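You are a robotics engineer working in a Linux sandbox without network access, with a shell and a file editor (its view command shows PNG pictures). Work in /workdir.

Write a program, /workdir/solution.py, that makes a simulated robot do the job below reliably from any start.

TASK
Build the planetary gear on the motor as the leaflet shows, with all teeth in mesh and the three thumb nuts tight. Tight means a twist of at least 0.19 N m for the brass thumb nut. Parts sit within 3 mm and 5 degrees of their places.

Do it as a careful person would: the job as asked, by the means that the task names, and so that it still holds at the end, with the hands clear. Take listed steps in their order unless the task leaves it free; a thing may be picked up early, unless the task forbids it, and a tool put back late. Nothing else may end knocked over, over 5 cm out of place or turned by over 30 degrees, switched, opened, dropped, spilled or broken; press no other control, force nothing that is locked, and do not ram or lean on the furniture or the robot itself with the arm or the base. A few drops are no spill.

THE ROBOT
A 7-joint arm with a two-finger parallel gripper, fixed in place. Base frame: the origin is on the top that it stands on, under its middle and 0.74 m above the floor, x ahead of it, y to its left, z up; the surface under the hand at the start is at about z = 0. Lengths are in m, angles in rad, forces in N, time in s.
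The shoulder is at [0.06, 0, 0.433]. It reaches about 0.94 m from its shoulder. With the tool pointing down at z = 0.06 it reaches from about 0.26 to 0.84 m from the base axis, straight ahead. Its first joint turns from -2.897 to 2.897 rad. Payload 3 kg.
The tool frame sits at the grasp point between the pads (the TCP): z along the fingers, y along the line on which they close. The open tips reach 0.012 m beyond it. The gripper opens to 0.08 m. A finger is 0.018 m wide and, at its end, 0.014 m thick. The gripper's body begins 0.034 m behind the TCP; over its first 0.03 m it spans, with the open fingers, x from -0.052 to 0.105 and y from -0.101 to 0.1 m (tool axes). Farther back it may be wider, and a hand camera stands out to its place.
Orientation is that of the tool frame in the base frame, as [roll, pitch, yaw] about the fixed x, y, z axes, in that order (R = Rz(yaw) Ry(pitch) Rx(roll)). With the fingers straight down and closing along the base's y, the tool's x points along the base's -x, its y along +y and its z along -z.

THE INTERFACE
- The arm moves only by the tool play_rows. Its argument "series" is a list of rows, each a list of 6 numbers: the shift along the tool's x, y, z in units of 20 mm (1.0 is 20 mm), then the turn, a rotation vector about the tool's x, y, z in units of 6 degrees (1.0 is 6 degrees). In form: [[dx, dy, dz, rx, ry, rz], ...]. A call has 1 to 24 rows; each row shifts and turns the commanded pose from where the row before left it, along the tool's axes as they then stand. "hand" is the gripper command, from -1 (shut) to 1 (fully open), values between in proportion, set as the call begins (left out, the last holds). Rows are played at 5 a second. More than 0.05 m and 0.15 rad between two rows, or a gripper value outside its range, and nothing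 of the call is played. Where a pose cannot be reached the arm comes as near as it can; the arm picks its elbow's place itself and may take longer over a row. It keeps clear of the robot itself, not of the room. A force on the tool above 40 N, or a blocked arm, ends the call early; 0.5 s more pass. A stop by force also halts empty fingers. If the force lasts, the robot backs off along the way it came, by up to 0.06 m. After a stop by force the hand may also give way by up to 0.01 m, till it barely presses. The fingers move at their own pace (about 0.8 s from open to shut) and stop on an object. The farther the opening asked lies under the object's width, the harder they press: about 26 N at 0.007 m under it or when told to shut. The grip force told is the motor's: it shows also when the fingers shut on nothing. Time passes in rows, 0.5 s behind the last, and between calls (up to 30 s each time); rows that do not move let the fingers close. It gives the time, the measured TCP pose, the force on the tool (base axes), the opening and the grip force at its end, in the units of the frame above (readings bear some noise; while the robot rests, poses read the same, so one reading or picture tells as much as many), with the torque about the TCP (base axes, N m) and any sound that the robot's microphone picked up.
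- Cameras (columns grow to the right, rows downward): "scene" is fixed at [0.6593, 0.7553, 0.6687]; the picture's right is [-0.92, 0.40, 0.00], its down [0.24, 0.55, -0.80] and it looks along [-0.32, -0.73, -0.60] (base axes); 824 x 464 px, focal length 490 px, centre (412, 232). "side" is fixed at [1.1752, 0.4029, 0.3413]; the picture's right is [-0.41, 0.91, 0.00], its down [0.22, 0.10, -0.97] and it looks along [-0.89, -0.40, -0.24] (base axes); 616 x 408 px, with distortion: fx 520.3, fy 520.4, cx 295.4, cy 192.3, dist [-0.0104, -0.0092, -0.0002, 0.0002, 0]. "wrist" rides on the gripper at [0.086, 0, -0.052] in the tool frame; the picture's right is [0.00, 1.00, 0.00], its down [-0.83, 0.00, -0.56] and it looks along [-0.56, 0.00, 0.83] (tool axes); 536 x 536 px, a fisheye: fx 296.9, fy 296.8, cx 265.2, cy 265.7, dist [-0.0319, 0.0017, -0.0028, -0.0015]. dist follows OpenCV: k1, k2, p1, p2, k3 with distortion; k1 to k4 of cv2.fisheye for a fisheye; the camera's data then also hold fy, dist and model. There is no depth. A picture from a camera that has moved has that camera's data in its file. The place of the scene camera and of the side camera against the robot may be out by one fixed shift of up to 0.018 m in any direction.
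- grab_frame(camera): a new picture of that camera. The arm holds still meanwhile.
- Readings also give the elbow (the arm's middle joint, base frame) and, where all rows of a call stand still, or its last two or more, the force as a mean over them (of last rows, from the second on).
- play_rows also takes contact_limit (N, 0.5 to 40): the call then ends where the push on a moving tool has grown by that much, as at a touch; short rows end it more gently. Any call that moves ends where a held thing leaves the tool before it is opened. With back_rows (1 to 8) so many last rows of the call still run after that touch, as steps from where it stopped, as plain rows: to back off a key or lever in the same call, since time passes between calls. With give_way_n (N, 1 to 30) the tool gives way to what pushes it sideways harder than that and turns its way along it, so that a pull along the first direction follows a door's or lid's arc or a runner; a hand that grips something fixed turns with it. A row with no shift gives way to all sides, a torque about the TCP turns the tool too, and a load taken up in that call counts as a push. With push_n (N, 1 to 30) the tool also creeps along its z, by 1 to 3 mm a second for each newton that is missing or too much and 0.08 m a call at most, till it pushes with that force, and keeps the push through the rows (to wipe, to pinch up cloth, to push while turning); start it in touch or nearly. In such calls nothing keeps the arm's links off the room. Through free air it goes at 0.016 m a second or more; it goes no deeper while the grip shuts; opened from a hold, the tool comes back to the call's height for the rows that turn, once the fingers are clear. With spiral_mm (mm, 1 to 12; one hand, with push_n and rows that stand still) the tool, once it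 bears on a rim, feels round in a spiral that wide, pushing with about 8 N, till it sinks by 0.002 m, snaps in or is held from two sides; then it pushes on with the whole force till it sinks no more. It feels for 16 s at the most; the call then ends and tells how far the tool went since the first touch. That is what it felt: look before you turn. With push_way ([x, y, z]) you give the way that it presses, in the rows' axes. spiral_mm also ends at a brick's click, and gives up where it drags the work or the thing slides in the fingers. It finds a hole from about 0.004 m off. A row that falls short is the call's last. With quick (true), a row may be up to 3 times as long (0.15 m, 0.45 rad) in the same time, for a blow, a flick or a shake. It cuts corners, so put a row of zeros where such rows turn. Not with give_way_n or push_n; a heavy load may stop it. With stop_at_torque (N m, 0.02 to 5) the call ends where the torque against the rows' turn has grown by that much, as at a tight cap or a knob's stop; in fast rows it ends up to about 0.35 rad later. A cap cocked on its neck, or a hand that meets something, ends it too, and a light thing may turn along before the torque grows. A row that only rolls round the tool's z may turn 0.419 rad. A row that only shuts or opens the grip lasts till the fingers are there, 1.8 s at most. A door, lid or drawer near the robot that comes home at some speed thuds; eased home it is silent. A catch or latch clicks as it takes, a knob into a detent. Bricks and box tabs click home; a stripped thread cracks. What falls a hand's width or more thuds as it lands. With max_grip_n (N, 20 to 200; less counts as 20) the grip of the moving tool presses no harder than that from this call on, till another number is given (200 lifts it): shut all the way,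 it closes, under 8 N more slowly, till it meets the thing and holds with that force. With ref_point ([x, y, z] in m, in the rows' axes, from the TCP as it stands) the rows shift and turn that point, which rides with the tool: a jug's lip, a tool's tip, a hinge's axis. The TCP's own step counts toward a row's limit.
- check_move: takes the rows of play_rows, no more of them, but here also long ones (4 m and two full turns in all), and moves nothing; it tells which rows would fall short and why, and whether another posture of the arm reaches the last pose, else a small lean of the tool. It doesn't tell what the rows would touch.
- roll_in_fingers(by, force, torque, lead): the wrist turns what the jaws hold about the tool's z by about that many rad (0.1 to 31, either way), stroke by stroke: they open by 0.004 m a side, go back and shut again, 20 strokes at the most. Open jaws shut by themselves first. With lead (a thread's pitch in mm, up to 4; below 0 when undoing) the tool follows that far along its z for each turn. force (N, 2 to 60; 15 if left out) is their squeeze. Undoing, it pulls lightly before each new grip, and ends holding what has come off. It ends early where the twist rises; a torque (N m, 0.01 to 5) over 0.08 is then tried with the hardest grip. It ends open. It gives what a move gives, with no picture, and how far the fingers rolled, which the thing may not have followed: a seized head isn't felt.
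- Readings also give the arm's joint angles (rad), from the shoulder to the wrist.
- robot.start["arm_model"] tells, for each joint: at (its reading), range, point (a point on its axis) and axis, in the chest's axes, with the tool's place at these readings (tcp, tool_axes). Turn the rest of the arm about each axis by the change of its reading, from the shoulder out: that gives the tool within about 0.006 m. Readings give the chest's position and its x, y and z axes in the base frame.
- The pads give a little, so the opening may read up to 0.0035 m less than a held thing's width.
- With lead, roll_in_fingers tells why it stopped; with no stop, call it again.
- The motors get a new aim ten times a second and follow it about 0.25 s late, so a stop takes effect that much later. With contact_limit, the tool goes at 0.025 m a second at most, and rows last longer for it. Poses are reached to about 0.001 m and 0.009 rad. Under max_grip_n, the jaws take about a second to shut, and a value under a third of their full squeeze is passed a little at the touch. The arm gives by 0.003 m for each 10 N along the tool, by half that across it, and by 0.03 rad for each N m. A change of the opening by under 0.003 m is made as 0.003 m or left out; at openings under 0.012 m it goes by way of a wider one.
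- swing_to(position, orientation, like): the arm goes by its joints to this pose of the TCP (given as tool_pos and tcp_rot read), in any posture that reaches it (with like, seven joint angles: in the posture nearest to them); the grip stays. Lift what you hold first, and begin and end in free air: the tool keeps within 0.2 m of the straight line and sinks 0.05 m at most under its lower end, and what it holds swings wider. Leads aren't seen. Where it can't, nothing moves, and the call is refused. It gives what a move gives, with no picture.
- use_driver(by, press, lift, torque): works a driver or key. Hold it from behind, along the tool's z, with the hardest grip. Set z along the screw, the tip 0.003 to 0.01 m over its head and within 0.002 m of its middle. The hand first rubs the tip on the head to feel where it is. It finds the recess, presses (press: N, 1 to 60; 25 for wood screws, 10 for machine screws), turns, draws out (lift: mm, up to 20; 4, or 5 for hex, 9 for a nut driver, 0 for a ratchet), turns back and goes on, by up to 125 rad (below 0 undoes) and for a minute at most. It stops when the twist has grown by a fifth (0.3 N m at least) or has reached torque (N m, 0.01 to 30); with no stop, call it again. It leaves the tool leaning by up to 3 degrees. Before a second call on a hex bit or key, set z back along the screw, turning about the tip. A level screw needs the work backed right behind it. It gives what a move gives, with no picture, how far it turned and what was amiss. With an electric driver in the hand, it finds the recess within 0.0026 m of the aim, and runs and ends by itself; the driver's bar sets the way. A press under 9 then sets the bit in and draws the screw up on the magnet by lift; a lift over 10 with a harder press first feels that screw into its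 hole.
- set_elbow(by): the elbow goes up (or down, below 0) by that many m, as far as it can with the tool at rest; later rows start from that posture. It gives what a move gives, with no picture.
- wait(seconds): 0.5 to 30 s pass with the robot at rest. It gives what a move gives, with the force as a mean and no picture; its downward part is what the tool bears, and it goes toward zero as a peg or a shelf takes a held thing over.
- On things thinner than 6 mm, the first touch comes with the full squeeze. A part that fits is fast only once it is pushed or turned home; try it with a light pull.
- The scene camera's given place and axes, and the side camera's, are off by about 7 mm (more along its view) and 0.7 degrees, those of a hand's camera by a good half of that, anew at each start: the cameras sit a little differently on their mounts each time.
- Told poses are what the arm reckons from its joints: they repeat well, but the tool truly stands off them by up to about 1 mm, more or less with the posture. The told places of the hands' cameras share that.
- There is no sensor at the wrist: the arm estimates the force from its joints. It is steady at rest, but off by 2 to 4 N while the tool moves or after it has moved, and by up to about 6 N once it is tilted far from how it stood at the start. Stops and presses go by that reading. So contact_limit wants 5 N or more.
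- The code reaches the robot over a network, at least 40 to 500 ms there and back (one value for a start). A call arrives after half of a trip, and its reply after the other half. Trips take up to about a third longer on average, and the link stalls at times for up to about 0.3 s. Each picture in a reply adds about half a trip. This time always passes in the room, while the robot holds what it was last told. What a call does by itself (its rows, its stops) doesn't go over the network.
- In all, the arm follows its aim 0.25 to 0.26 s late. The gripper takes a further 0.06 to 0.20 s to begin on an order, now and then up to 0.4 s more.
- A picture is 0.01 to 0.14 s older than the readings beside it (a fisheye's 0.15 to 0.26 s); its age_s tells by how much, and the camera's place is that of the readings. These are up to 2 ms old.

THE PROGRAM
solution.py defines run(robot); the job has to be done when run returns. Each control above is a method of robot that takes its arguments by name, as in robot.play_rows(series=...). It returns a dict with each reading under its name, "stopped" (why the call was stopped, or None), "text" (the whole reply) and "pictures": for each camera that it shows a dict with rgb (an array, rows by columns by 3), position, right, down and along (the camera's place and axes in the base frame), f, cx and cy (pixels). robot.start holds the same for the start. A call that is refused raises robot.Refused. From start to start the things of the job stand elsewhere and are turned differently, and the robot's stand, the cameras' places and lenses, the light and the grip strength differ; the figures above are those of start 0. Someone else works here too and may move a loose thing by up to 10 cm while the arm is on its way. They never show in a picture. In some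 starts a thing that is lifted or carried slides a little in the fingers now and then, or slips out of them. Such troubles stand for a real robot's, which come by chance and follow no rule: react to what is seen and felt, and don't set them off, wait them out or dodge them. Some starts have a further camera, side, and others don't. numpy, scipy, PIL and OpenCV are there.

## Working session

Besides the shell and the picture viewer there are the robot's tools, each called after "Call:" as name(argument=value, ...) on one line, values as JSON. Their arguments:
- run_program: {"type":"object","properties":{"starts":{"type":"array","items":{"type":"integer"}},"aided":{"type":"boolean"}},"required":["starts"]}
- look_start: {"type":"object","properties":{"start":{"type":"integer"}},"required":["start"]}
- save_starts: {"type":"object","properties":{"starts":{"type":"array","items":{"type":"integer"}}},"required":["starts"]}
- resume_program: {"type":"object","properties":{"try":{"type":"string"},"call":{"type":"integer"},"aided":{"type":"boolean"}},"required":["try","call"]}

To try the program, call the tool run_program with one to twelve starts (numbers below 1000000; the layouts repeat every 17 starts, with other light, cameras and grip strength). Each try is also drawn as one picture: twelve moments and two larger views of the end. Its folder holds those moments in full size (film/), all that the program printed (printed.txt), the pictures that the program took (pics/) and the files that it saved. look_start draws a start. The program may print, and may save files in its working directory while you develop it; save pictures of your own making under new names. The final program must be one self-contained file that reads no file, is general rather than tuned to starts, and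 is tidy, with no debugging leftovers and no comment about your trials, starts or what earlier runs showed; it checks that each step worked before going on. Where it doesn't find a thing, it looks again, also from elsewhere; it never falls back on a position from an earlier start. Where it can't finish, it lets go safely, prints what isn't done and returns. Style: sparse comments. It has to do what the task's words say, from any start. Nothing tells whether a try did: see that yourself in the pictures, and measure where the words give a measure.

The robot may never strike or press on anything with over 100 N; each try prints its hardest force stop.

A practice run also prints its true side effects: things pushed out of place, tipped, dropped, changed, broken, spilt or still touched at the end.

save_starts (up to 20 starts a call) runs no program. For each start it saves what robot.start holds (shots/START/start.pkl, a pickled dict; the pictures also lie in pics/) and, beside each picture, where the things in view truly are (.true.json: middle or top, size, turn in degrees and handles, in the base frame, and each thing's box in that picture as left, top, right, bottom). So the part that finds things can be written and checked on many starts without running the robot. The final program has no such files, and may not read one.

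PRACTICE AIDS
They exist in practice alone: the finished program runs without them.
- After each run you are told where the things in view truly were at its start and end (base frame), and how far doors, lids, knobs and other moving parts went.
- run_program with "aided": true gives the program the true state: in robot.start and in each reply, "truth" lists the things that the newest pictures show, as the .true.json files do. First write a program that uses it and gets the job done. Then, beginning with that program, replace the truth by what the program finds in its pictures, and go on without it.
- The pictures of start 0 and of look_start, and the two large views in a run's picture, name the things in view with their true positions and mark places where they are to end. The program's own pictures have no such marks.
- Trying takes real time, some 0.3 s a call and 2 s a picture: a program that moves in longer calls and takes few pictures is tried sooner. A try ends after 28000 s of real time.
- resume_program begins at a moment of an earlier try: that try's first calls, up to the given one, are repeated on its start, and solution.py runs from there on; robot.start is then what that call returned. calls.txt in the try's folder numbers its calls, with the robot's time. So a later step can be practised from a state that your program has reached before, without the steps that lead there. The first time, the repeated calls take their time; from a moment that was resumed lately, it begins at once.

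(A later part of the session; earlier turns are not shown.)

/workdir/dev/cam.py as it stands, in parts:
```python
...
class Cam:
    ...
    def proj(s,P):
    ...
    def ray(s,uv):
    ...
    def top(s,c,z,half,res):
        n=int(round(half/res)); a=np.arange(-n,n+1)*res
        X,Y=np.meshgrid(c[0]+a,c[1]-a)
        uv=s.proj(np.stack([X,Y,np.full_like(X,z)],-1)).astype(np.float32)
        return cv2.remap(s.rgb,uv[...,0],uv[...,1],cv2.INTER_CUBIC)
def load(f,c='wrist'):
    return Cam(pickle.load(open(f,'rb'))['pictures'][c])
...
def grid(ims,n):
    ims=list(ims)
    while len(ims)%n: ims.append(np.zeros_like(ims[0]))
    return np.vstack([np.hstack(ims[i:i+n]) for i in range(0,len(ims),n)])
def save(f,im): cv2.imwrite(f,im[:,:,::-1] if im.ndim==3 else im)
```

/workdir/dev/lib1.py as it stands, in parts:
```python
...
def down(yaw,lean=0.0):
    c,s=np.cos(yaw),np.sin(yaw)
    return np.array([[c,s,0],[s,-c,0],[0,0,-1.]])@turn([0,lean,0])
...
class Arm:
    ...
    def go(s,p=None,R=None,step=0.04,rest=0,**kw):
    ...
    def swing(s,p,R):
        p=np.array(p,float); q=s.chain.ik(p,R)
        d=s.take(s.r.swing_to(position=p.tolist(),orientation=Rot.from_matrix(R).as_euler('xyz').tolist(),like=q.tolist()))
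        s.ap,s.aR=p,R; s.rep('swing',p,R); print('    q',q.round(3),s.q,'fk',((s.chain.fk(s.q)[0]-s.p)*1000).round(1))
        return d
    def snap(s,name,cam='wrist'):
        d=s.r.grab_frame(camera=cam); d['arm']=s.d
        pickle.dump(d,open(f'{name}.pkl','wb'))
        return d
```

View /workdir/dev/a.png

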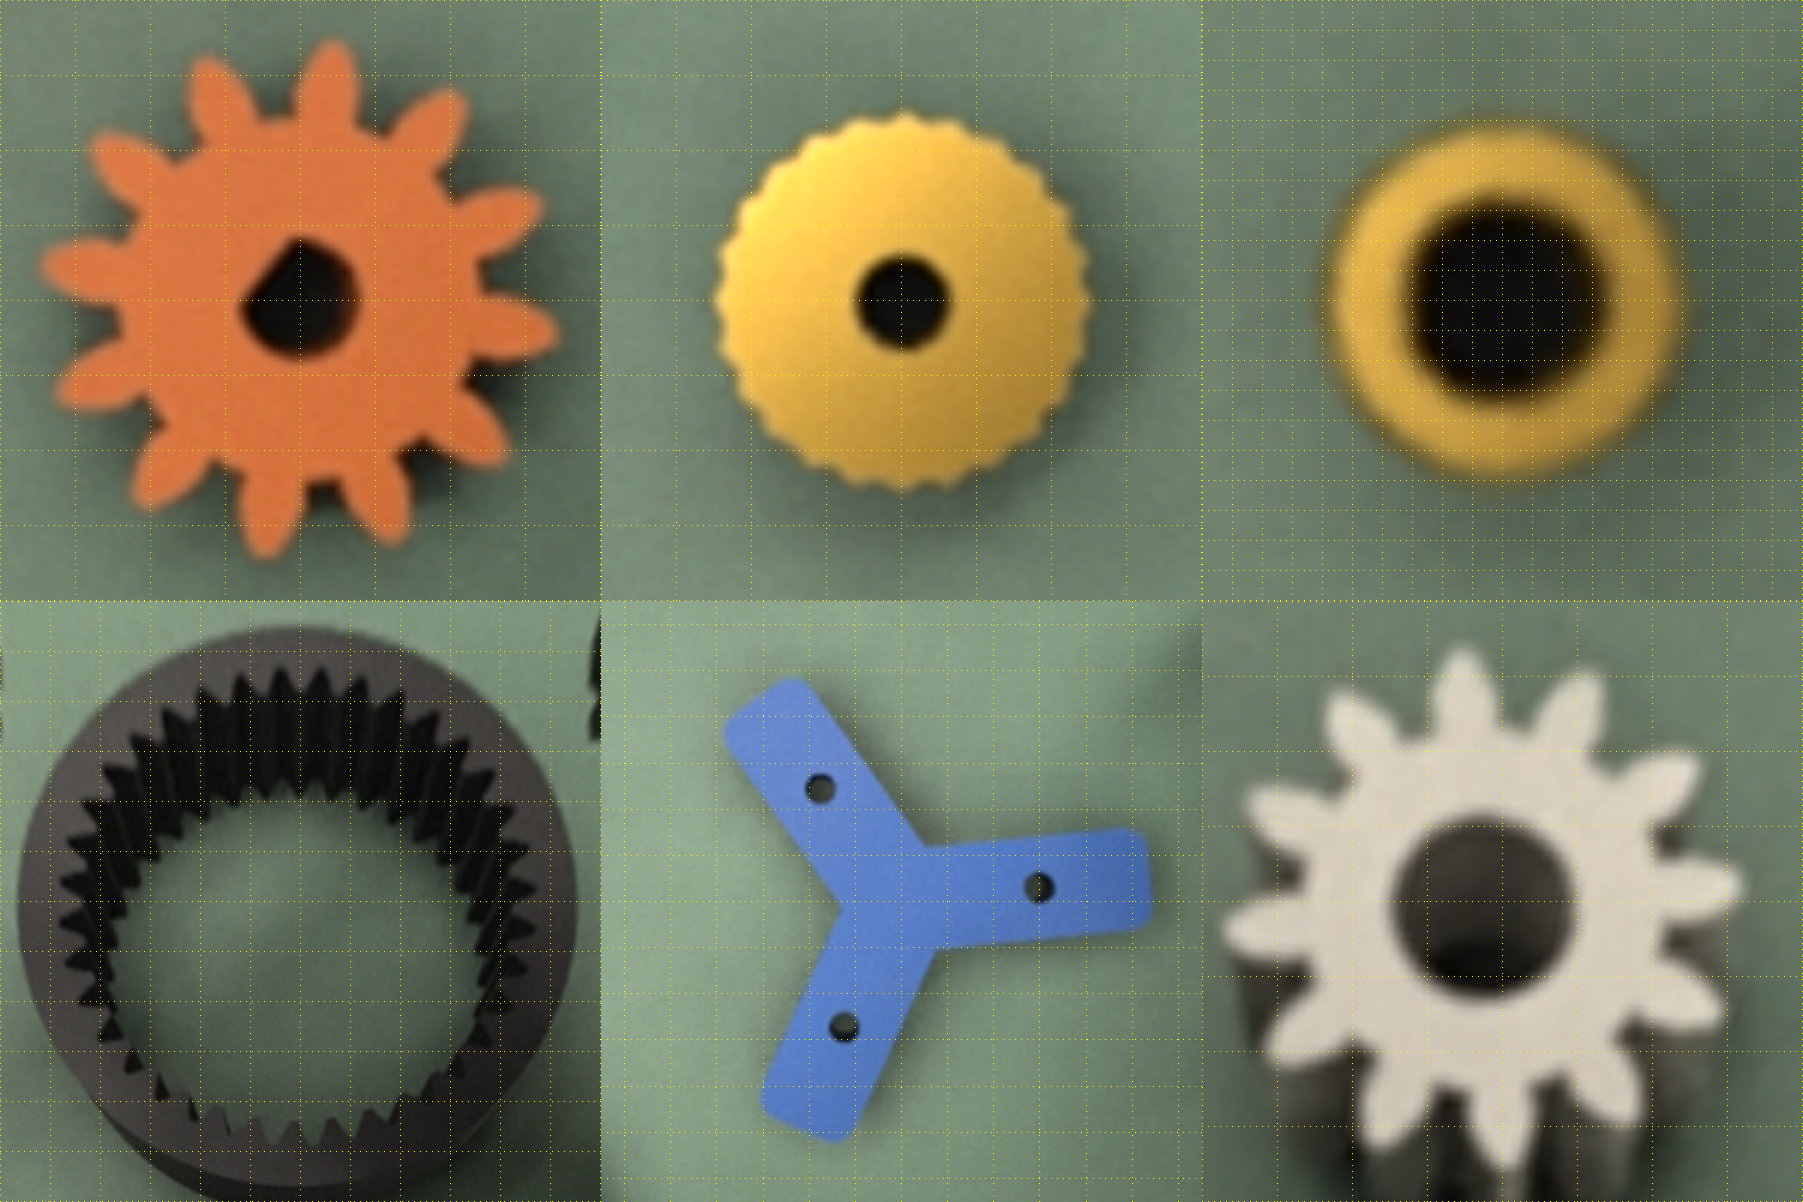

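```bash
cd /workdir/dev; cat > vis1.py <<'E'
import numpy as np, cv2, copy
from scipy.spatial.transform import Rotation as Rot
TAU=2*np.pi
def turn(v): return Rot.from_rotvec(v).as_matrix()
def unit(a): return np.stack([np.cos(a),np.sin(a),0*a],-1)
def circle(r,n=96): return r*unit(np.arange(n)*TAU/n)[:,:2]
def repeat(pts,n):
    z=np.array(pts)@[1,1j]; z=(np.exp(1j*TAU*np.arange(n)/n)[:,None]*z).ravel()
    return np.c_[z.real,z.imag]
def mirrored(half): return [(x,-y) for x,y in half]+half[::-1]
GEAR=repeat(mirrored([(11.6,3.05),(11.85,2.0),(13.7,2.2),(15,1.8),(16.3,1.15),(17.25,0.45)]),12)
RING_IN=repeat(mirrored([(42.6,3.7),(42.7,2.9),(45,2.1),(46.7,1.2),(47.9,0.4)]),36)
DB=circle(4.05); DB[:,0]=np.minimum(DB[:,0],3.0)
ARMS=repeat(mirrored([(6.36,11),(51,11),(53.8,9.8),(55,7)]),3)
SHAPES={'bush':(19,[circle(5.9),circle(3.45)[::-1]]),'nut':(14,[circle(12.35),circle(3.2)[::-1]]),
 'sun':(18,[GEAR,DB[::-1]]),'planet':(18,[GEAR,circle(6.2)[::-1]]),'ring':(18,[circle(56),RING_IN[::-1]]),
 'retainer':(10,[ARMS]+[(circle(3.35)+30*unit(np.array(a))[:2])[::-1] for a in np.arange(3)*TAU/3])}
def rim(loops,step):
    P=[];T=[]
    for L in loops:
        L=np.vstack([L,L[:1]]); s=np.r_[0,np.cumsum(np.linalg.norm(np.diff(L,axis=0),axis=1))]
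        at=lambda u:np.c_[np.interp(u%s[-1],s,L[:,0]),np.interp(u%s[-1],s,L[:,1]),0*u]
        u=np.linspace(0,s[-1],max(24,int(s[-1]/step)),endpoint=False)
        t=at(u+0.4)-at(u-0.4); n=np.linalg.norm(t,axis=1); ok=n>0.76
        P.append(at(u)[ok]/1000);T.append((t/n[:,None])[ok])
    return np.vstack(P),np.vstack(T)
RIMS={k:rim(v[1],0.7 if k not in('ring','retainer') else 1.2) for k,v in SHAPES.items()}
def find(cam,img,P,T,reach,sign=0,wide=0.7):
    uv=cam.proj(P); t=cam.proj(P+T*1e-4)-uv; t/=np.linalg.norm(t,axis=1,keepdims=True)
    n=np.c_[-t[:,1],t[:,0]]
    s=np.arange(-reach-1.25,reach+1.26,0.25)
    prof=0
    for k in(-wide,0,wide):
        g=(uv[:,None]+n[:,None]*s[None,:,None]+t[:,None]*k).astype(np.float32)
        prof=prof+cv2.remap(img,g[...,0],g[...,1],cv2.INTER_CUBIC)/3
    G=prof[:,6:]-prof[:,:-6]; s=s[3:-3]
    G=np.linalg.norm(G,axis=2) if G.ndim==3 else (G*sign if sign else abs(G))
    peak=(G[:,1:-1]>=G[:,2:])&(G[:,1:-1]>G[:,:-2])
    sc=np.where(peak,G[:,1:-1]*np.exp(-0.5*(s[1:-1]/reach)**2),-1)
    j=np.argmax(sc,1)+1; i=np.arange(len(j))
    a,b,c=G[i,j-1],G[i,j],G[i,j+1]
    off=s[j]+0.25*np.clip(0.5*(a-c)/(a-2*b+c-1e-9),-1,1)
    return uv+n*off[:,None],n,np.where(sc.max(1)>0,b,0)
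def solve(res,x,x0,sigma,scale,its=4):
    for _ in range(its):
        r=res(x); J=np.array([(res(x+d)-r)/1e-3 for d in np.diag(sigma)*1e-3]).T
        w=1/(1+(r/scale)**2)/1.0
        x=x-sigma*np.linalg.solve(J.T@(J*w[:,None])+np.eye(len(x)),J.T@(w*r)+(x-x0)/sigma)
    return x
def hidden(cam,P,tool,width):
    p,R=tool; A=(cam.p-p)@R; B=(P-p)@R; out=np.zeros(len(P),bool)
    for lo,hi in [((-.0105,width/2-.001,-.012),(.0105,width/2+.016,.013)),((-.012,width/2+.007,-.04),(.012,width/2+.03,-.005))]:
        for m in (np.array([1,1,1]),np.array([1,-1,1])):
            a,b=A*m,B*m; t0=(np.array(lo)-a)/(b-a); t1=(np.array(hi)-a)/(b-a)
            out|=np.maximum(np.minimum(t0,t1).max(1),0)<np.minimum(np.maximum(t0,t1).min(1),1)
    uv=cam.proj(P)
    return out|(np.hypot(*(uv-[cam.cx,cam.cy]).T)>285)|(uv.min(1)<6)|(uv[:,0]>530)|(uv[:,1]>470-((uv[:,0]-265)/265)**2*70)
def frame(x): return turn([x[4],x[5],0])@turn([0,0,x[3]])
def fit_part(kind,cams,x0,sigma,reaches=(3,2,1.5)):
    P0,T0=RIMS[kind]; x=np.array(x0,float); x0=x.copy(); sigma=np.array(sigma,float)
    for reach in reaches:
        obs=[]
        for c in cams:
            F=frame(x);P=P0@F.T+x[:3]; ok=~hidden(c,P,c.tool,c.width)
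            q,n,g=find(c,c.rgb.astype(np.float32),P,T0@F.T,reach); good=ok&(g>8)
            obs.append((c,P0[good],q[good],n[good],ok.sum()))
        res=lambda x:np.concatenate([((c.proj(P@frame(x).T+x[:3])-q)*n).sum(1) for c,P,q,n,_ in obs])
        x=solve(res,x,x0,sigma,max(0.4,reach/4))
    r=res(x)
    return x,(abs(r)<0.7).sum()/max(1,sum(o[4] for o in obs))
def tint(rgb,ref):
    f=np.log(rgb.astype(np.float32)+4)-np.log(ref+4).astype(np.float32)
    return f[...,0]-f[...,1],f[...,2]-f[...,1],f.mean(-1)
def ramp(v,a,b): return np.clip((v-a)/(b-a),0,1)
def table_colour(rgb):
    f=rgb[::3,::3].reshape(-1,3).astype(np.float32); g=(f[:,1]+4)/((f[:,0]+f[:,2])/2+4)
    return np.median(f[(g>1.13)&(g<1.5)&(f[:,1]>30)],axis=0)
def likeness(kind,rgb,ref):
    a,b,l=tint(rgb,ref)
    if kind in('bush','nut'): return ramp(-b,0.2,0.6)*ramp(a,0.2,0.45)*ramp(a,0.85,0.7)
    if kind=='sun': return ramp(a,0.55,0.8)*ramp(b,0.1,-0.1)
    if kind=='retainer': return ramp(b-a,0.3,0.6)
    if kind=='planet': return ramp(a,0.1,0.25)*ramp(a,0.55,0.45)*ramp(b,-0.15,0)*ramp(l,-0.1,0.35)
    return ramp(a,0.08,0.2)*ramp(b,0.03,0.15)*ramp(l,0.1,-0.2)
def stencil(kind,yaw,res,half):
    n=int(half/res); im=np.zeros((2*n+1,2*n+1),np.uint8); c,s=np.cos(yaw),np.sin(yaw)
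    cv2.fillPoly(im,[np.int32(np.round((L@[[c,-s],[-s,-c]]/1000/res+n)*16)) for L in SHAPES[kind][1]],255,cv2.LINE_AA,4)
    return im.astype(np.float32)/255
def match(kind,cam,c,z,search):
    R=np.abs(SHAPES[kind][1][0]).max()/1000; res=max(R/50,0.00025)
    im=cam.top(c,z,R*1.25+search,res); L=likeness(kind,im,table_colour(cam.rgb))
    g=im.astype(np.float32).mean(2); L=L*np.clip(g/np.percentile(g[L>0.5*L.max()],75),0,1)**2
    best=(-1,)
    period={'bush':1e-3,'nut':1e-3,'sun':TAU,'planet':TAU/12,'ring':TAU/36,'retainer':TAU/3}[kind]
    for yaw in np.arange(0,period,0.02 if kind=='ring' else 0.0436):
        t=stencil(kind,yaw,res,R*1.25); S=cv2.matchTemplate(L,t,cv2.TM_CCOEFF_NORMED); _,s,_,(j,i)=cv2.minMaxLoc(S); n=S.shape[0]//2
        if s>best[0]: best=(s,np.array([c[0]+(j-n)*res,c[1]-(i-n)*res,z,yaw,0,0]))
    return best
def mount(c,h):
    d=copy.copy(c); d.R=c.R@turn(h[3:6]); d.p=c.p+c.R@h[:3]
    RC=np.array([[0,1,0],[-0.8266,0,-0.5628],[-0.5628,0,0.8266]]).T
    R=c.R@RC.T; d.tool=(c.p-R@[0.086,0,-0.052],R); d.width=getattr(c,'width',0.08)
    return d
E
cat > t.py <<'E'
from cam import *
from vis1 import *
import time
D='../runs/004_start0/'; h=np.load('h1.npy')[11:]
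ims=[]
for k,ns,c in [('sun',['sun0','sun1','sunt0','sunt1'],(0.316,-0.211)),('nut',['nut0','nut1','nutt0','nutt1'],(0.234,-0.307)),('bush',['bush0','bush1','busht0','busht1'],(0.346,-0.138)),('planet',['m0','m1','m6','planet0'],(0.504,0.095)),('ring',['ring0','ring1','ringt0','ringt1'],(0.435,0.219)),('retainer',['ret0','ret1','rett0','rett1'],(0.559,0.312))]:
    z=SHAPES[k][0]/1000; cs=[]
    for n in ns:
        t=time.time();cam=mount(load(D+n+'.pkl'),h); s,x=match(k,cam,c,z,0.015); cs.append(cam)
        y,q=fit_part(k,[cam],x,[.003,.003,1e-5,.1,1e-5,1e-5]); y2,q2=fit_part(k,[cam],y,[.003,.003,3e-3,.1,.1,.1])
        print(n,round(s,2),(x[:2]*1000).round(1),round(np.degrees(x[3]),1),'|',(y[:3]*1000).round(2),np.degrees(y[3]).round(1),round(q,2),'|',(y2[:3]*1000).round(2),np.degrees(y2[3:]).round(1),round(q2,2),round(time.time()-t,2))
        R=np.abs(SHAPES[k][1][0]).max()/1000*1.3; im=cam.top(y[:2],z,R,R/150)
        for p in RIMS[k][0]@frame(y).T: cv2.circle(im,(int((150+p[0]/R*150)*8),int((150-p[1]/R*150)*8)),5,(255,0,255),-1,16,3)
        ims.append(im)
    y,q=fit_part(k,cs,y,[.003,.003,3e-3,.1,1e-5,1e-5]);print('   all',(y[:3]*1000).round(2),np.degrees(y[3]).round(1),round(q,2))
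save('a.png',grid(ims,6))
E
python3 t.py
```

```text
sun0 0.91 [ 314.6 -212. ] 142.4 | [ 315.31 -211.98   18.  ] 142.1 0.98 | [ 315.01 -211.97   18.24] [142.   -0.2   0. ] 1.0 0.46
sun1 0.9 [ 315.  -211.7] 142.4 | [ 315.22 -212.46   18.  ] 141.8 0.98 | [ 315.21 -211.98   18.4 ] [ 1.419e+02  1.000e-01 -2.000e-01] 0.98 0.45
sunt0 0.91 [ 315.3 -212. ] 142.4 | [ 315.29 -212.11   18.  ] 142.1 1.0 | [ 315.25 -212.1    18.65] [142.1  -0.3  -0.7] 1.0 0.57
sunt1 0.91 [ 315. -212.] 142.4 | [ 315.01 -212.11   18.  ] 142.1 1.0 | [ 315.01 -212.08   18.56] [142.1  -0.3  -0.5] 1.0 0.5
   all [ 315.14 -212.09   18.23] 142.0 0.96
nut0 0.93 [ 233.8 -308. ] 0.0 | [ 233.66 -308.36   14.  ] 0.9 0.98 | [ 233.66 -308.63   13.77] [ 0.9  0.  -0.1] 0.99 0.1
nut1 0.92 [ 233.8 -307.7] 0.0 | [ 234.12 -307.75   14.  ] -1.6 1.0 | [ 234.93 -307.74   13.3 ] [-1.6 -0.1 -0. ] 1.0 0.09
nutt0 0.87 [ 233.5 -307.7] 0.0 | [ 233.6  -307.76   14.  ] 1.8 0.95 | [ 233.61 -307.79   13.04] [1.9 0.9 0.3] 0.97 0.1
nutt1 0.88 [ 233.8 -307.7] 0.0 | [ 233.78 -307.75   14.  ] 2.3 0.96 | [ 233.83 -307.75   13.27] [2.3 0.2 1. ] 0.95 0.1
   all [ 233.65 -307.77   14.45] -4.7 0.96
bush0 0.84 [ 344.8 -139.2] 0.0 | [ 345.05 -139.11   19.  ] 0.0 0.73 | [ 345.46 -138.93   18.65] [ 0.  -1.6 -0.2] 0.74 0.06
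bush1 0.85 [ 345.  -139.5] 0.0 | [ 345.1 -139.2   19. ] 0.0 0.72 | [ 345.49 -138.53   18.45] [ 0.   1.7 -0.9] 0.71 0.06
busht0 0.84 [ 345.5 -139. ] 0.0 | [ 345.51 -139.06   19.  ] 9.4 1.0 | [ 345.67 -139.01   14.56] [ 9.4 -0.4  1. ] 1.0 0.07
busht1 0.8 [ 345.5 -139.2] 0.0 | [ 345.64 -139.17   19.  ] 0.1 0.77 | [ 345.73 -139.     18.05] [ 0.2 -1.3  3.7] 0.91 0.06
   all [ 345.53 -139.04   18.65] 3.7 0.72
m0 0.96 [503.3  94.7] 5.0 | [503.25  94.53  18.  ] 5.2 1.0 | [502.52  94.63  19.33] [ 5.3 -0.1 -0.2] 1.0 0.11
m1 0.96 [503.   94.7] 5.0 | [503.16  94.69  18.  ] 5.3 1.0 | [502.34  94.62  18.88] [ 5.3  0.1 -0.2] 1.0 0.11
m6 0.95 [502.6  94.3] 5.0 | [502.72  94.5   18.  ] 5.1 1.0 | [502.7   94.13  18.78] [ 5.1 -0.1  0.1] 1.0 0.12
planet0 0.94 [503.   94.3] 5.0 | [502.9   94.19  18.  ] 5.0 1.0 | [502.96  94.7   18.93] [ 5.1 -0.5 -0.1] 1.0 0.13
   all [502.88  94.48  18.4 ] 5.2 1.0
ring0 0.79 [435.  217.9] 4.6 | [434.31 218.03  18.  ] 4.1 0.93 | [434.28 217.96  18.12] [ 4.1 -0.1 -0.1] 0.93 0.16
ring1 0.79 [433.9 217.9] 4.6 | [434.26 217.98  18.  ] 4.1 0.93 | [434.11 218.    18.23] [ 4.1 -0.1 -0. ] 0.94 0.18
ringt0 0.85 [433.9 217.9] 4.6 | [434.21 217.83  18.  ] 4.1 0.97 | [434.22 217.82  18.23] [ 4.1 -0.  -0. ] 0.97 0.16
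ringt1 0.86 [435.  217.9] 4.6 | [434.47 217.48  18.  ] 4.1 1.0 | [434.44 217.47  18.18] [ 4.1  0.  -0.1] 1.0 0.15
   all [434.27 217.82  18.17] 4.1 0.88
ret0 0.96 [559. 312.] 5.0 | [559.04 311.92  10.  ] 5.7 0.84 | [560.01 311.8    9.09] [ 5.9  0.4 -0.5] 0.84 0.18
ret1 0.95 [559. 312.] 5.0 | [558.77 311.86  10.  ] 5.7 0.81 | [558.82 311.79  10.11] [ 5.7 -0.3  0. ] 0.83 0.18
rett0 0.95 [559. 312.] 5.0 | [558.72 311.79  10.  ] 5.7 0.82 | [558.74 311.75   9.81] [5.7 0.2 0.9] 0.85 0.21
rett1 0.95 [559. 312.] 5.0 | [558.83 311.76  10.  ] 5.7 0.83 | [558.84 311.75  10.27] [ 5.7 -0.1  1.5] 0.86 0.19
   all [558.79 311.8   10.17] 5.7 0.82
```

View /workdir/dev/a.png

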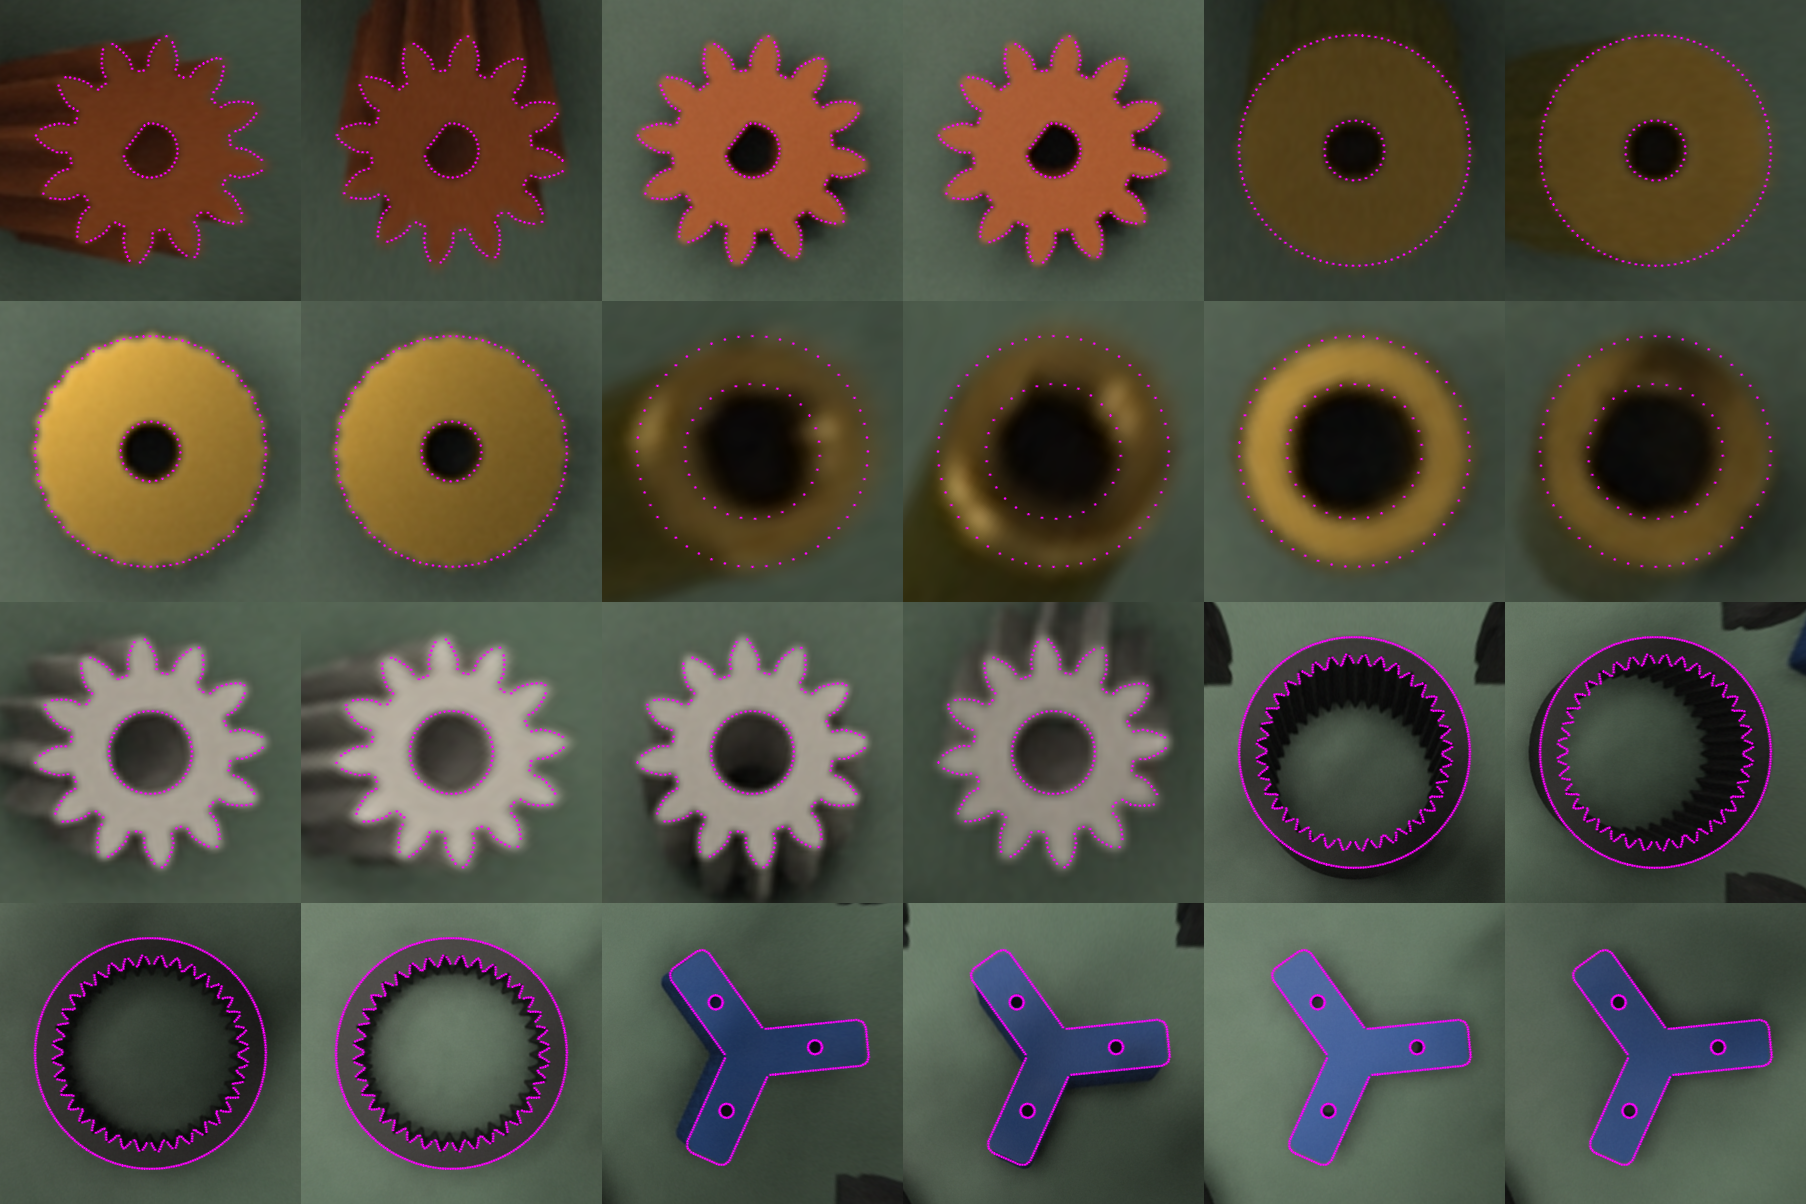

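```bash
cd /workdir; sed -i 's/(51,11),(53.8,9.8),(55,7)/(52,11),(54.8,9.8),(56,7)/' dev/vis1.py; cd dev; python3 -c "
from cam import *
from vis1 import *
h=np.load('h1.npy')[11:];print(h.tolist())
c=mount(load('../runs/005_start0/f4.pkl'),h);p,R=c.tool
for uv,x in [((110+(1157-775)/2.5,363),0.009),((110+(1157-775)/2.5,401),0.009),((110+(1157-775)/2.5,423.6),-0.009),((110+(1060-775)/2.5,363.5),0.009),((110+(1256-775)/2.5,363.5),0.009)]:
    d=c.ray(np.array(uv))@R;o=(c.p-p)@R;print(((o+d*(x-o[0])/d[0])*1000).round(1))
"; cd ..
cat > dev/exp1.py <<'E'
H=np.array([0.56,-3.43,-1.42,-0.07,1.51,-4.54])/1000
C=np.array([0.40587,0.01649,0.072]); PA=-0.7843
PINS=[C+0.03*unit(np.array(PA+k*TAU/3)) for k in range(3)]
UP=np.array([0,0,1.])
def look(a,name):
    d=a.snap(name); c=Cam(d['pictures']['wrist']); c.width=a.d['gripper_width']; return mount(c,H)
def hand(w): return float(np.clip(w/0.04-1,-1,1))
def settle(a,p,R,tol=0.0003):
    a.go(p,R,rest=1)
    for k in range(3):
        e=p-a.p
        if np.linalg.norm(e[:2])<tol: break
        a.go(a.ap+e*[0.8,0.8,0],rest=1)
def pick(a,kind,c,yaw,name,width,depth=0.0,grip=None):
    z=SHAPES[kind][0]/1000; R=down(yaw); c=np.array([c[0],c[1],z])
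    if a.p[2]<0.16: a.go([a.ap[0],a.ap[1],0.17])
    a.swing(c-R[:,0]*0.04+[0,0,0.16],R)
    a.go(c-R[:,0]*0.04+[0,0,0.06],hand=hand(width+0.02),rest=1)
    c1=look(a,name+'a'); s,x=match(kind,c1,c,z,0.02); x,q=fit_part(kind,[c1],x,[.003,.003,1e-5,.1,1e-5,1e-5]); print(name,'fit',s,q,x)
    g=x[:3].copy()
    if kind in('sun','planet'):
        y=x[3]+np.round((yaw-x[3])/(TAU/12)-0.5)*TAU/12+TAU/24; R=down(y)
    if grip: g,R=grip(x)
    a.go(g+[0,0,0.02],R); settle(a,g-[0,0,depth],R)
    c2=look(a,name+'b'); x,q=fit_part(kind,[c1,c2],x,[.003,.003,1e-3,.1,1e-5,1e-5]); print(name,'fit2',q,x,'in tool',((x[:3]-c2.tool[0])@c2.tool[1]*1000).round(2))
    a.go(hand=-1,rest=3)
    c3=look(a,name+'c'); x,q=fit_part(kind,[c3],x,[.003,.003,1e-5,.1,1e-5,1e-5]); print(name,'fit3',q,x,'in tool',((x[:3]-c3.tool[0])@c3.tool[1]*1000).round(2))
    held=((x[:3]-c3.tool[0])@c3.tool[1],c3.tool[1].T@frame(x))
    a.go([a.ap[0],a.ap[1],0.16])
    return held
def inhand(a,kind,held,name):
    c=look(a,name); p,R=c.tool; F=R@held[1]; yaw=np.arctan2(F[1,0],F[0,0]); t=Rot.from_matrix(F@turn([0,0,-yaw])).as_rotvec()
    x,q=fit_part(kind,[c],np.r_[p+R@held[0],yaw,t[:2]],[.002,.002,3e-4,.1,.03,.03]); print(name,'inhand',q,((x[:3]-p)@R*1000).round(2),np.degrees(x[3:]-np.r_[yaw,t[:2]]).round(2))
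    return ((x[:3]-p)@R,R.T@frame(x))
E
cat dev/lib1.py dev/cam.py dev/vis1.py dev/exp1.py > solution.py; cat >> solution.py <<'E'
def run(robot):
    a=Arm(robot)
    for i,(c,yaw,pin,ty,off) in enumerate([((0.346,-0.138),255,0,135,0),((0.462,-0.101),245,1,255,0.001),((0.235,-0.106),-40,2,195,0.002)]):
        held=pick(a,'bush',c,np.radians(yaw),f'b{i}',0.012)
        R=down(np.radians(ty)); p=PINS[pin]+UP*0.019-R@held[0]
        a.swing(p+UP*0.07,R); a.go(p+UP*0.042,rest=1)
        inhand(a,'bush',held,f'b{i}d')
        p=p+R[:,0]*off
        settle(a,p+UP*0.039,R)
        for dz in (0.036,0.034,0.032,0.028,0.02,0.004,-0.002):
            d=a.go([a.ap[0],a.ap[1],p[2]+dz],contact_limit=10,step=0.004,rest=1)
            if d['stopped']: print(d['text']); break
        look(a,f'b{i}e')
        d=a.go(hand=hand(0.022),rest=2); print(d['text'])
        a.go([a.ap[0],a.ap[1],0.15]); print(look(a,f'b{i}f') and '')
E
```

```text
[0.0005597532563037921, -0.003427095341950955, -0.0014210117394362865, -7.107046081498023e-05, 0.0015076799505489473, -0.004544913675241009]
[9.  0.  9.3]
[ 9.   0.1 -5.7]
[-9.   0.1 -5.3]
[  9.  -13.    8.7]
[ 9.  13.3  8.9]
```

Call:
run_program(starts=[0], aided=true)

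```text
start 0: the program crashed; ended at 51 s after 43 calls; force stops 0; side effects: none; picture: runs/006_start0/film.png
truly, at the start (base frame, m): sun gear middle [0.316, -0.211, 0.009], turned 52.0 degrees; ring gear middle [0.435, 0.219, 0.009], turned 69.0 degrees; retainer middle [0.554, 0.32, 0.005], turned 36.0 degrees; brass bush middle [0.462, -0.101, 0.01], turned 77.0 degrees; planet gear middle [0.504, 0.095, 0.009], turned -175.0 degrees; brass bush middle [0.346, -0.138, 0.01], turned 117.0 degrees; planet gear middle [0.023, -0.267, 0.009], turned 117.0 degrees; brass bush middle [0.235, -0.106, 0.01], turned -149.0 degrees; planet gear middle [0.17, 0.067, 0.009], turned -121.0 degrees; brass thumb nut middle [0.403, -0.137, 0.007], turned -133.0 degrees; brass thumb nut middle [0.197, -0.169, 0.007], turned -7.0 degrees; brass thumb nut middle [0.234, -0.307, 0.007], turned -136.0 degrees; leaflet middle [0.637, -0.213, 0.133], turned -131.0 degrees
truly, at the end (base frame, m): sun gear middle [0.316, -0.211, 0.009], turned 52.0 degrees; ring gear middle [0.435, 0.219, 0.009], turned 69.0 degrees; retainer middle [0.554, 0.32, 0.005], turned 36.0 degrees; brass bush middle [0.462, -0.101, 0.01], turned 77.0 degrees; planet gear middle [0.504, 0.095, 0.009], turned -175.0 degrees; brass bush middle [0.425, -0.005, 0.113], turned -9.0 degrees; planet gear middle [0.023, -0.267, 0.009], turned 117.0 degrees; brass bush middle [0.235, -0.106, 0.01], turned -149.0 degrees; planet gear middle [0.17, 0.067, 0.009], turned -121.0 degrees; brass thumb nut middle [0.403, -0.137, 0.007], turned -133.0 degrees; brass thumb nut middle [0.197, -0.169, 0.007], turned -7.0 degrees; brass thumb nut middle [0.234, -0.307, 0.007], turned -136.0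 degrees; leaflet middle [0.637, -0.213, 0.133], turned -131.0 degrees
] w 0.0 19.9 t 44.2  
go [411.6  42.9 119.4] err [ 0.3 -0.2  0.8] [-0.01 -0.02 -0.14] F [0.6, 0.5, 4.9] w 0.0 19.9 t 45.5  
go [411.6  42.9 111.4] err [ 0.3 -0.2  8.8] [-0.01 -0.02 -0.14] F [1.1, 1.2, 2.6] w 0.0 20.3 t 46.7 stopped in row 2: the force on the tool changed by as much as was asked; the commanded pose now lies on the row's line, as far along as the tool got 
t: 46.7
tool_pos: [0.4119, 0.0427, 0.1202]
tcp_rot: [3.142, 0.0, -1.835]
ft_force: [1.1, 1.2, 2.6]
torque: [-0.01, 0.19, -0.09]
gripper_width: 0.0
gripper_force: 20.3
joint angles: [0.113, 0.307, 0.002, 2.808, -0.024, 0.026, -1.169]
elbow: [0.233, 0.02, 0.7089]
joints allow a turn about the tool's z of: [4.189, -3.316]
chest position: [-0.0, -0.0001, 0.4332]
chest axes: [[1.0, 0.0, 0.0], [0.0, 1.0, 0.0], [0.0, 0.0, 1.0]]
stopped in row 2: the force on the tool changed by as much as was asked; the commanded pose now lies on the row's line, as far along as the tool got
go [411.9  42.7 120.2] err [-0.1  0.   0. ] [0. 0. 0.] F [1.8, 1.4, 0.9] w 0.022 0.1 t 48.8  
t: 48.8
tool_pos: [0.4118, 0.0427, 0.1202]
tcp_rot: [3.142, 0.0, -1.835]
ft_force: [1.8, 1.4, 0.9]
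mean force: [1.79, 1.42, 0.87]
torque: [-0.01, 0.19, -0.09]
gripper_width: 0.022
gripper_force: 0.1
joint angles: [0.115, 0.307, 0.0, 2.808, -0.024, 0.024, -1.169]
elbow: [0.233, 0.02, 0.7089]
joints allow a turn about the tool's z of: [4.189, -3.316]
chest position: [-0.0, -0.0001, 0.4332]
chest axes: [[1.0, 0.0, 0.0], [0.0, 1.0, 0.0], [0.0, 0.0, 1.0]]
go [411.9  42.7 150. ] err [-0.2  0.   0.1] [-0.02 -0.07 -0.  ] F [-0.4, 0.9, 0.1] w 0.022 0.1 t 49.7  

go [411.9  42.7 170. ] err [-0.7  0.   0.7] [0. 0. 0.] F [1.2, -0.1, 0.5] w 0.022 0.1 t 51.0  
Traceback (most recent call last):
  File "solution.py", line 260, in run
    held=pick(a,'bush',c,np.radians(yaw),f'b{i}',0.012)
  File "solution.py", line 239, in pick
    a.swing(c-R[:,0]*0.04+[0,0,0.16],R)
    ~~~~~~~^^^^^^^^^^^^^^^^^^^^^^^^^^^^
  File "solution.py", line 62, in swing
    d=s.take(s.r.swing_to(position=p.tolist(),orientation=Rot.from_matrix(R).as_euler('xyz').tolist(),like=q.tolist()))
                                                                                                           ^^^^^^^^
AttributeError: 'NoneType' object has no attribute 'tolist'
```

```bash
cd /workdir; grep -v "^[a-z_]*:\|^joint\|^chest\|^mean" runs/006_start0/printed.txt | cut -c1-200 | head -60; cd dev; cat > show.py <<'E'
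import sys
from cam import *
D=sys.argv[1]; names=sys.argv[2].split(','); box=[int(x) for x in (sys.argv[3] if len(sys.argv)>3 else '150,250,380,480').split(',')]
n=int(sys.argv[4]) if len(sys.argv)>4 else 4
k=min(1600/n/(box[2]-box[0]),3)
ims=[]
for x in names:
    im=cv2.resize(np.clip(load(f'../runs/{D}/{x}.pkl').rgb[box[1]:box[3],box[0]:box[2]]*1.4,0,255).astype(np.uint8),None,fx=k,fy=k,interpolation=cv2.INTER_CUBIC)
    cv2.putText(im,x,(4,18),0,0.6,(255,255,0),2); ims.append(im)
save('a.png',grid(ims,n))
E
python3 show.py 006_start0 b0b,b0c,b0d,b0e,b0f,b1b,b1c,b1d
```

```text
swing [356.4 -99.4 179. ] err [0.1 0.2 0.5] [-0.24 -0.03  0.21] F [1.1, -1.4, 0.2] w 0.0799 0.1 t 2.1  
    q [-0.323 -0.014  0.     2.985 -0.     0.171 -1.632] [-0.368 -0.017  0.042  2.986 -0.016  0.171 -1.621] fk [-0.  -0.4  0.1]
go [356.4 -99.4  79. ] err [-0.3  0.3 -0.4] [-0.24 -0.03  0.21] F [1.3, -1.2, 1.5] w 0.032 0.0 t 3.7  
b0 fit 0.7328051924705505 0.7073170731707317 [ 3.45560620e-01 -1.39440265e-01  1.89999653e-02  8.17090660e-05
 -7.60734267e-10  6.23178085e-10]
go [ 345.6 -139.4   39. ] err [ 0.2 -0.2  0. ] [-0.12  0.01  0.21] F [1.1, 1.8, -0.7] w 0.032 0.2 t 5.3  
go [ 345.6 -139.4   19. ] err [-0.1 -0.2 -0.5] [-0.19 -0.04  0.09] F [1.0, 0.4, -0.4] w 0.032 0.0 t 6.4  
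b0 fit2 0.725609756097561 [ 3.45572690e-01 -1.39360141e-01  1.88093157e-02  1.24305323e-04
  1.99556489e-09  4.41501830e-11] in tool [-2.15 -0.37  0.06]
go [ 345.6 -139.4   19. ] err [-0.1 -0.1 -0.4] [-0.19 -0.04  0.21] F [1.0, 0.4, -0.5] w 0.0112 26.1 t 8.8  
b0 fit3 0.6333333333333333 [ 3.44986934e-01 -1.38514727e-01  1.88093419e-02 -8.26562330e-05
  3.46508764e-09 -1.88615460e-09] in tool [-2.82  0.41  0.16]
go [ 345.6 -139.4  160. ] err [-0.8  0.3  0.3] [-0.24 -0.03  0.09] F [-0.4, 0.8, -1.2] w 0.0112 25.7 t 10.7  
swing [424.8  -3.  161.2] err [-0.3 -0.3 -0.5] [-0.15 -0.02  0.39] F [0.0, 0.5, -0.2] w 0.0112 26.2 t 14.9  
    q [-0.008  0.156 -0.     2.816 -0.     0.17   0.778] [ 0.014  0.155 -0.021  2.817  0.009  0.169  0.764] fk [ 0.1 -0.6  0.5]
go [424.8  -3.  133.2] err [-0.1  0.3  0.5] [-0.06 -0.1  -0.07] F [-0.4, -0.5, 0.3] w 0.0112 26.8 t 16.1  
b0d inhand 0.85 [-3.29  0.04  0.19] [0.02 0.82 0.98]
go [424.8  -3.  130.2] err [0.1 0.1 0.1] [-0.06  0.06 -0.07] F [-0.5, -0.8, 0.6] w 0.0112 25.1 t 17.6  
go [424.8  -3.  127.2] err [-0.   0.3  0.2] [-0.15 -0.02 -0.07] F [1.6, -0.3, -0.3] w 0.0112 25.6 t 18.7  
go [424.8  -3.  125.2] err [-0.   0.2  1.4] [-0.06  0.06 -0.07] F [1.1, -0.3, -0.7] w 0.0112 26.0 t 19.9 stopped in row 2: the force on the tool changed by as much as was asked; the commanded pose now
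stopped in row 2: the force on the tool changed by as much as was asked; the commanded pose now lies on the row's line, as far along as the tool got
go [424.8  -2.8 126.6] err [ 0.   0.  -0.1] [-0.08 -0.08 -0.  ] F [1.1, -0.3, -0.6] w 0.022 0.0 t 21.9  
go [424.8  -2.8 150. ] err [-0.4  0.  -0.4] [-0.   -0.16  0.  ] F [0.5, 0.4, -2.1] w 0.022 0.0 t 22.8  

go [424.8  -2.8 170. ] err [-0.4  0.  -0.5] [-0.08 -0.08 -0.  ] F [-0.2, 0.2, 0.4] w 0.022 0.0 t 24.1  
swing [478.9 -64.7 179. ] err [-0.6 -0.4 -0.1] [ 0.17 -0.18  0.01] F [-0.8, -1.0, -0.7] w 0.022 0.0 t 27.8  
    q [-0.153  0.194 -0.     2.643 -0.     0.305 -1.287] [-0.188  0.192  0.031  2.646 -0.009  0.3   -1.285] fk [0.4 0.2 0.4]
go [478.9 -64.7  79. ] err [-0.4 -0.1  0. ] [ 0.17 -0.18  0.01] F [0.2, 0.4, 0.6] w 0.032 0.1 t 29.3  
b1 fit 1.0 0.07317073170731707 [ 4.63576126e-01 -1.17910195e-01  1.90000046e-02 -4.29524198e-05
  3.06474129e-11 -1.52368643e-11]
go [ 463.6 -117.9   39. ] err [-0.5  0.3 -0.2] [ 0.25 -0.01  0.12] F [1.6, 0.1, 0.5] w 0.032 0.1 t 30.9  
go [ 463.6 -117.9   19. ] err [-0.2  0.2  0.1] [0.14 0.03 0.01] F [1.1, 0.0, 1.1] w 0.032 0.1 t 32.1  
b1 fit2 0.06707317073170732 [ 4.64348681e-01 -1.17591254e-01  1.89752620e-02 -1.33411879e-04
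 -4.59986937e-11  1.21658716e-11] in tool [-2.01 -1.21  0.38]
go [ 463.6 -117.9   19. ] err [-0.2  0.2  0.2] [ 0.12 -0.02  0.01] F [1.1, -0.1, 1.1] w 0.0 20.1 t 34.4  
b1 fit3 0.0 [ 4.64348681e-01 -1.17591254e-01  1.89752620e-02 -1.33411879e-04
 -4.59986937e-11  1.21658716e-11] in tool [-2.05 -1.3   0.39]
go [ 463.6 -117.9  160. ] err [-0.3  0.1 -0.4] [ 0.12 -0.02  0.01] F [2.5, -0.4, -0.1] w 0.0 19.8 t 36.4  
swing [411.8  43.8 161.4] err [0.1 0.1 0.2] [-0.08 -0.07 -0.14] F [0.6, -0.4, 0.5] w 0.0 20.0 t 38.0  
    q [ 0.124  0.138 -0.     2.847 -0.     0.156 -1.184] [ 1.190e-01  1.360e-01  2.000e-03  2.848e+00 -1.600e-02  1.570e-01
 -1.171e+00] fk [-0.1 -0.3  0.3]
go [411.8  43.8 133.4] err [0.3 0.1 0.1] [-0.01 -0.02 -0.14] F [-0.3, 0.2, 1.1] w 0.0 19.9 t 39.2  
b1d inhand 0.0 [-2.05 -1.3   0.39] [0. 0. 0.]
go [411.6  42.9 130.4] err [ 0.1 -0.1 -0.3] [-0.01 -0.02 -0.14] F [0.7, -0.8, 0.9] w 0.0 19.7 t 40.7  
go [411.6  42.9 127.4] err [-0.2 -0.2 -0.2] [-0.01 -0.02 -0.14] F [-0.2, -0.6, 0.8] w 0.0 20.1 t 41.9  
go [411.6  42.9 125.4] err [-0.2 -0.2  0.1] [-0.01 -0.02 -0.14] F [0.2, 0.0, -0.4] w 0.0 19.7 t 43.0  
go [411.6  42.9 123.4] err [-0.1 -0.3  0. ] [-0.01 -0.02 -0.14] F [0.8, -0.8, -0.1] w 0.0 19.9 t 44.2  
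go [411.6  42.9 119.4] err [ 0.3 -0.2  0.8] [-0.01 -0.02 -0.14] F [0.6, 0.5, 4.9] w 0.0 19.9 t 45.5  
go [411.6  42.9 111.4] err [ 0.3 -0.2  8.8] [-0.01 -0.02 -0.14] F [1.1, 1.2, 2.6] w 0.0 20.3 t 46.7 stopped in row 2: the force on the tool changed by as much as was asked; the commanded pose now lies
stopped in row 2: the force on the tool changed by as much as was asked; the commanded pose now lies on the row's line, as far along as the tool got
go [411.9  42.7 120.2] err [-0.1  0.   0. ] [0. 0. 0.] F [1.8, 1.4, 0.9] w 0.022 0.1 t 48.8  
go [411.9  42.7 150. ] err [-0.2  0.   0.1] [-0.02 -0.07 -0.  ] F [-0.4, 0.9, 0.1] w 0.022 0.1 t 49.7  

go [411.9  42.7 170. ] err [-0.7  0.   0.7] [0. 0. 0.] F [1.2, -0.1, 0.5] w 0.022 0.1 t 51.0  
Traceback (most recent call last):
  File "solution.py", line 260, in run
```

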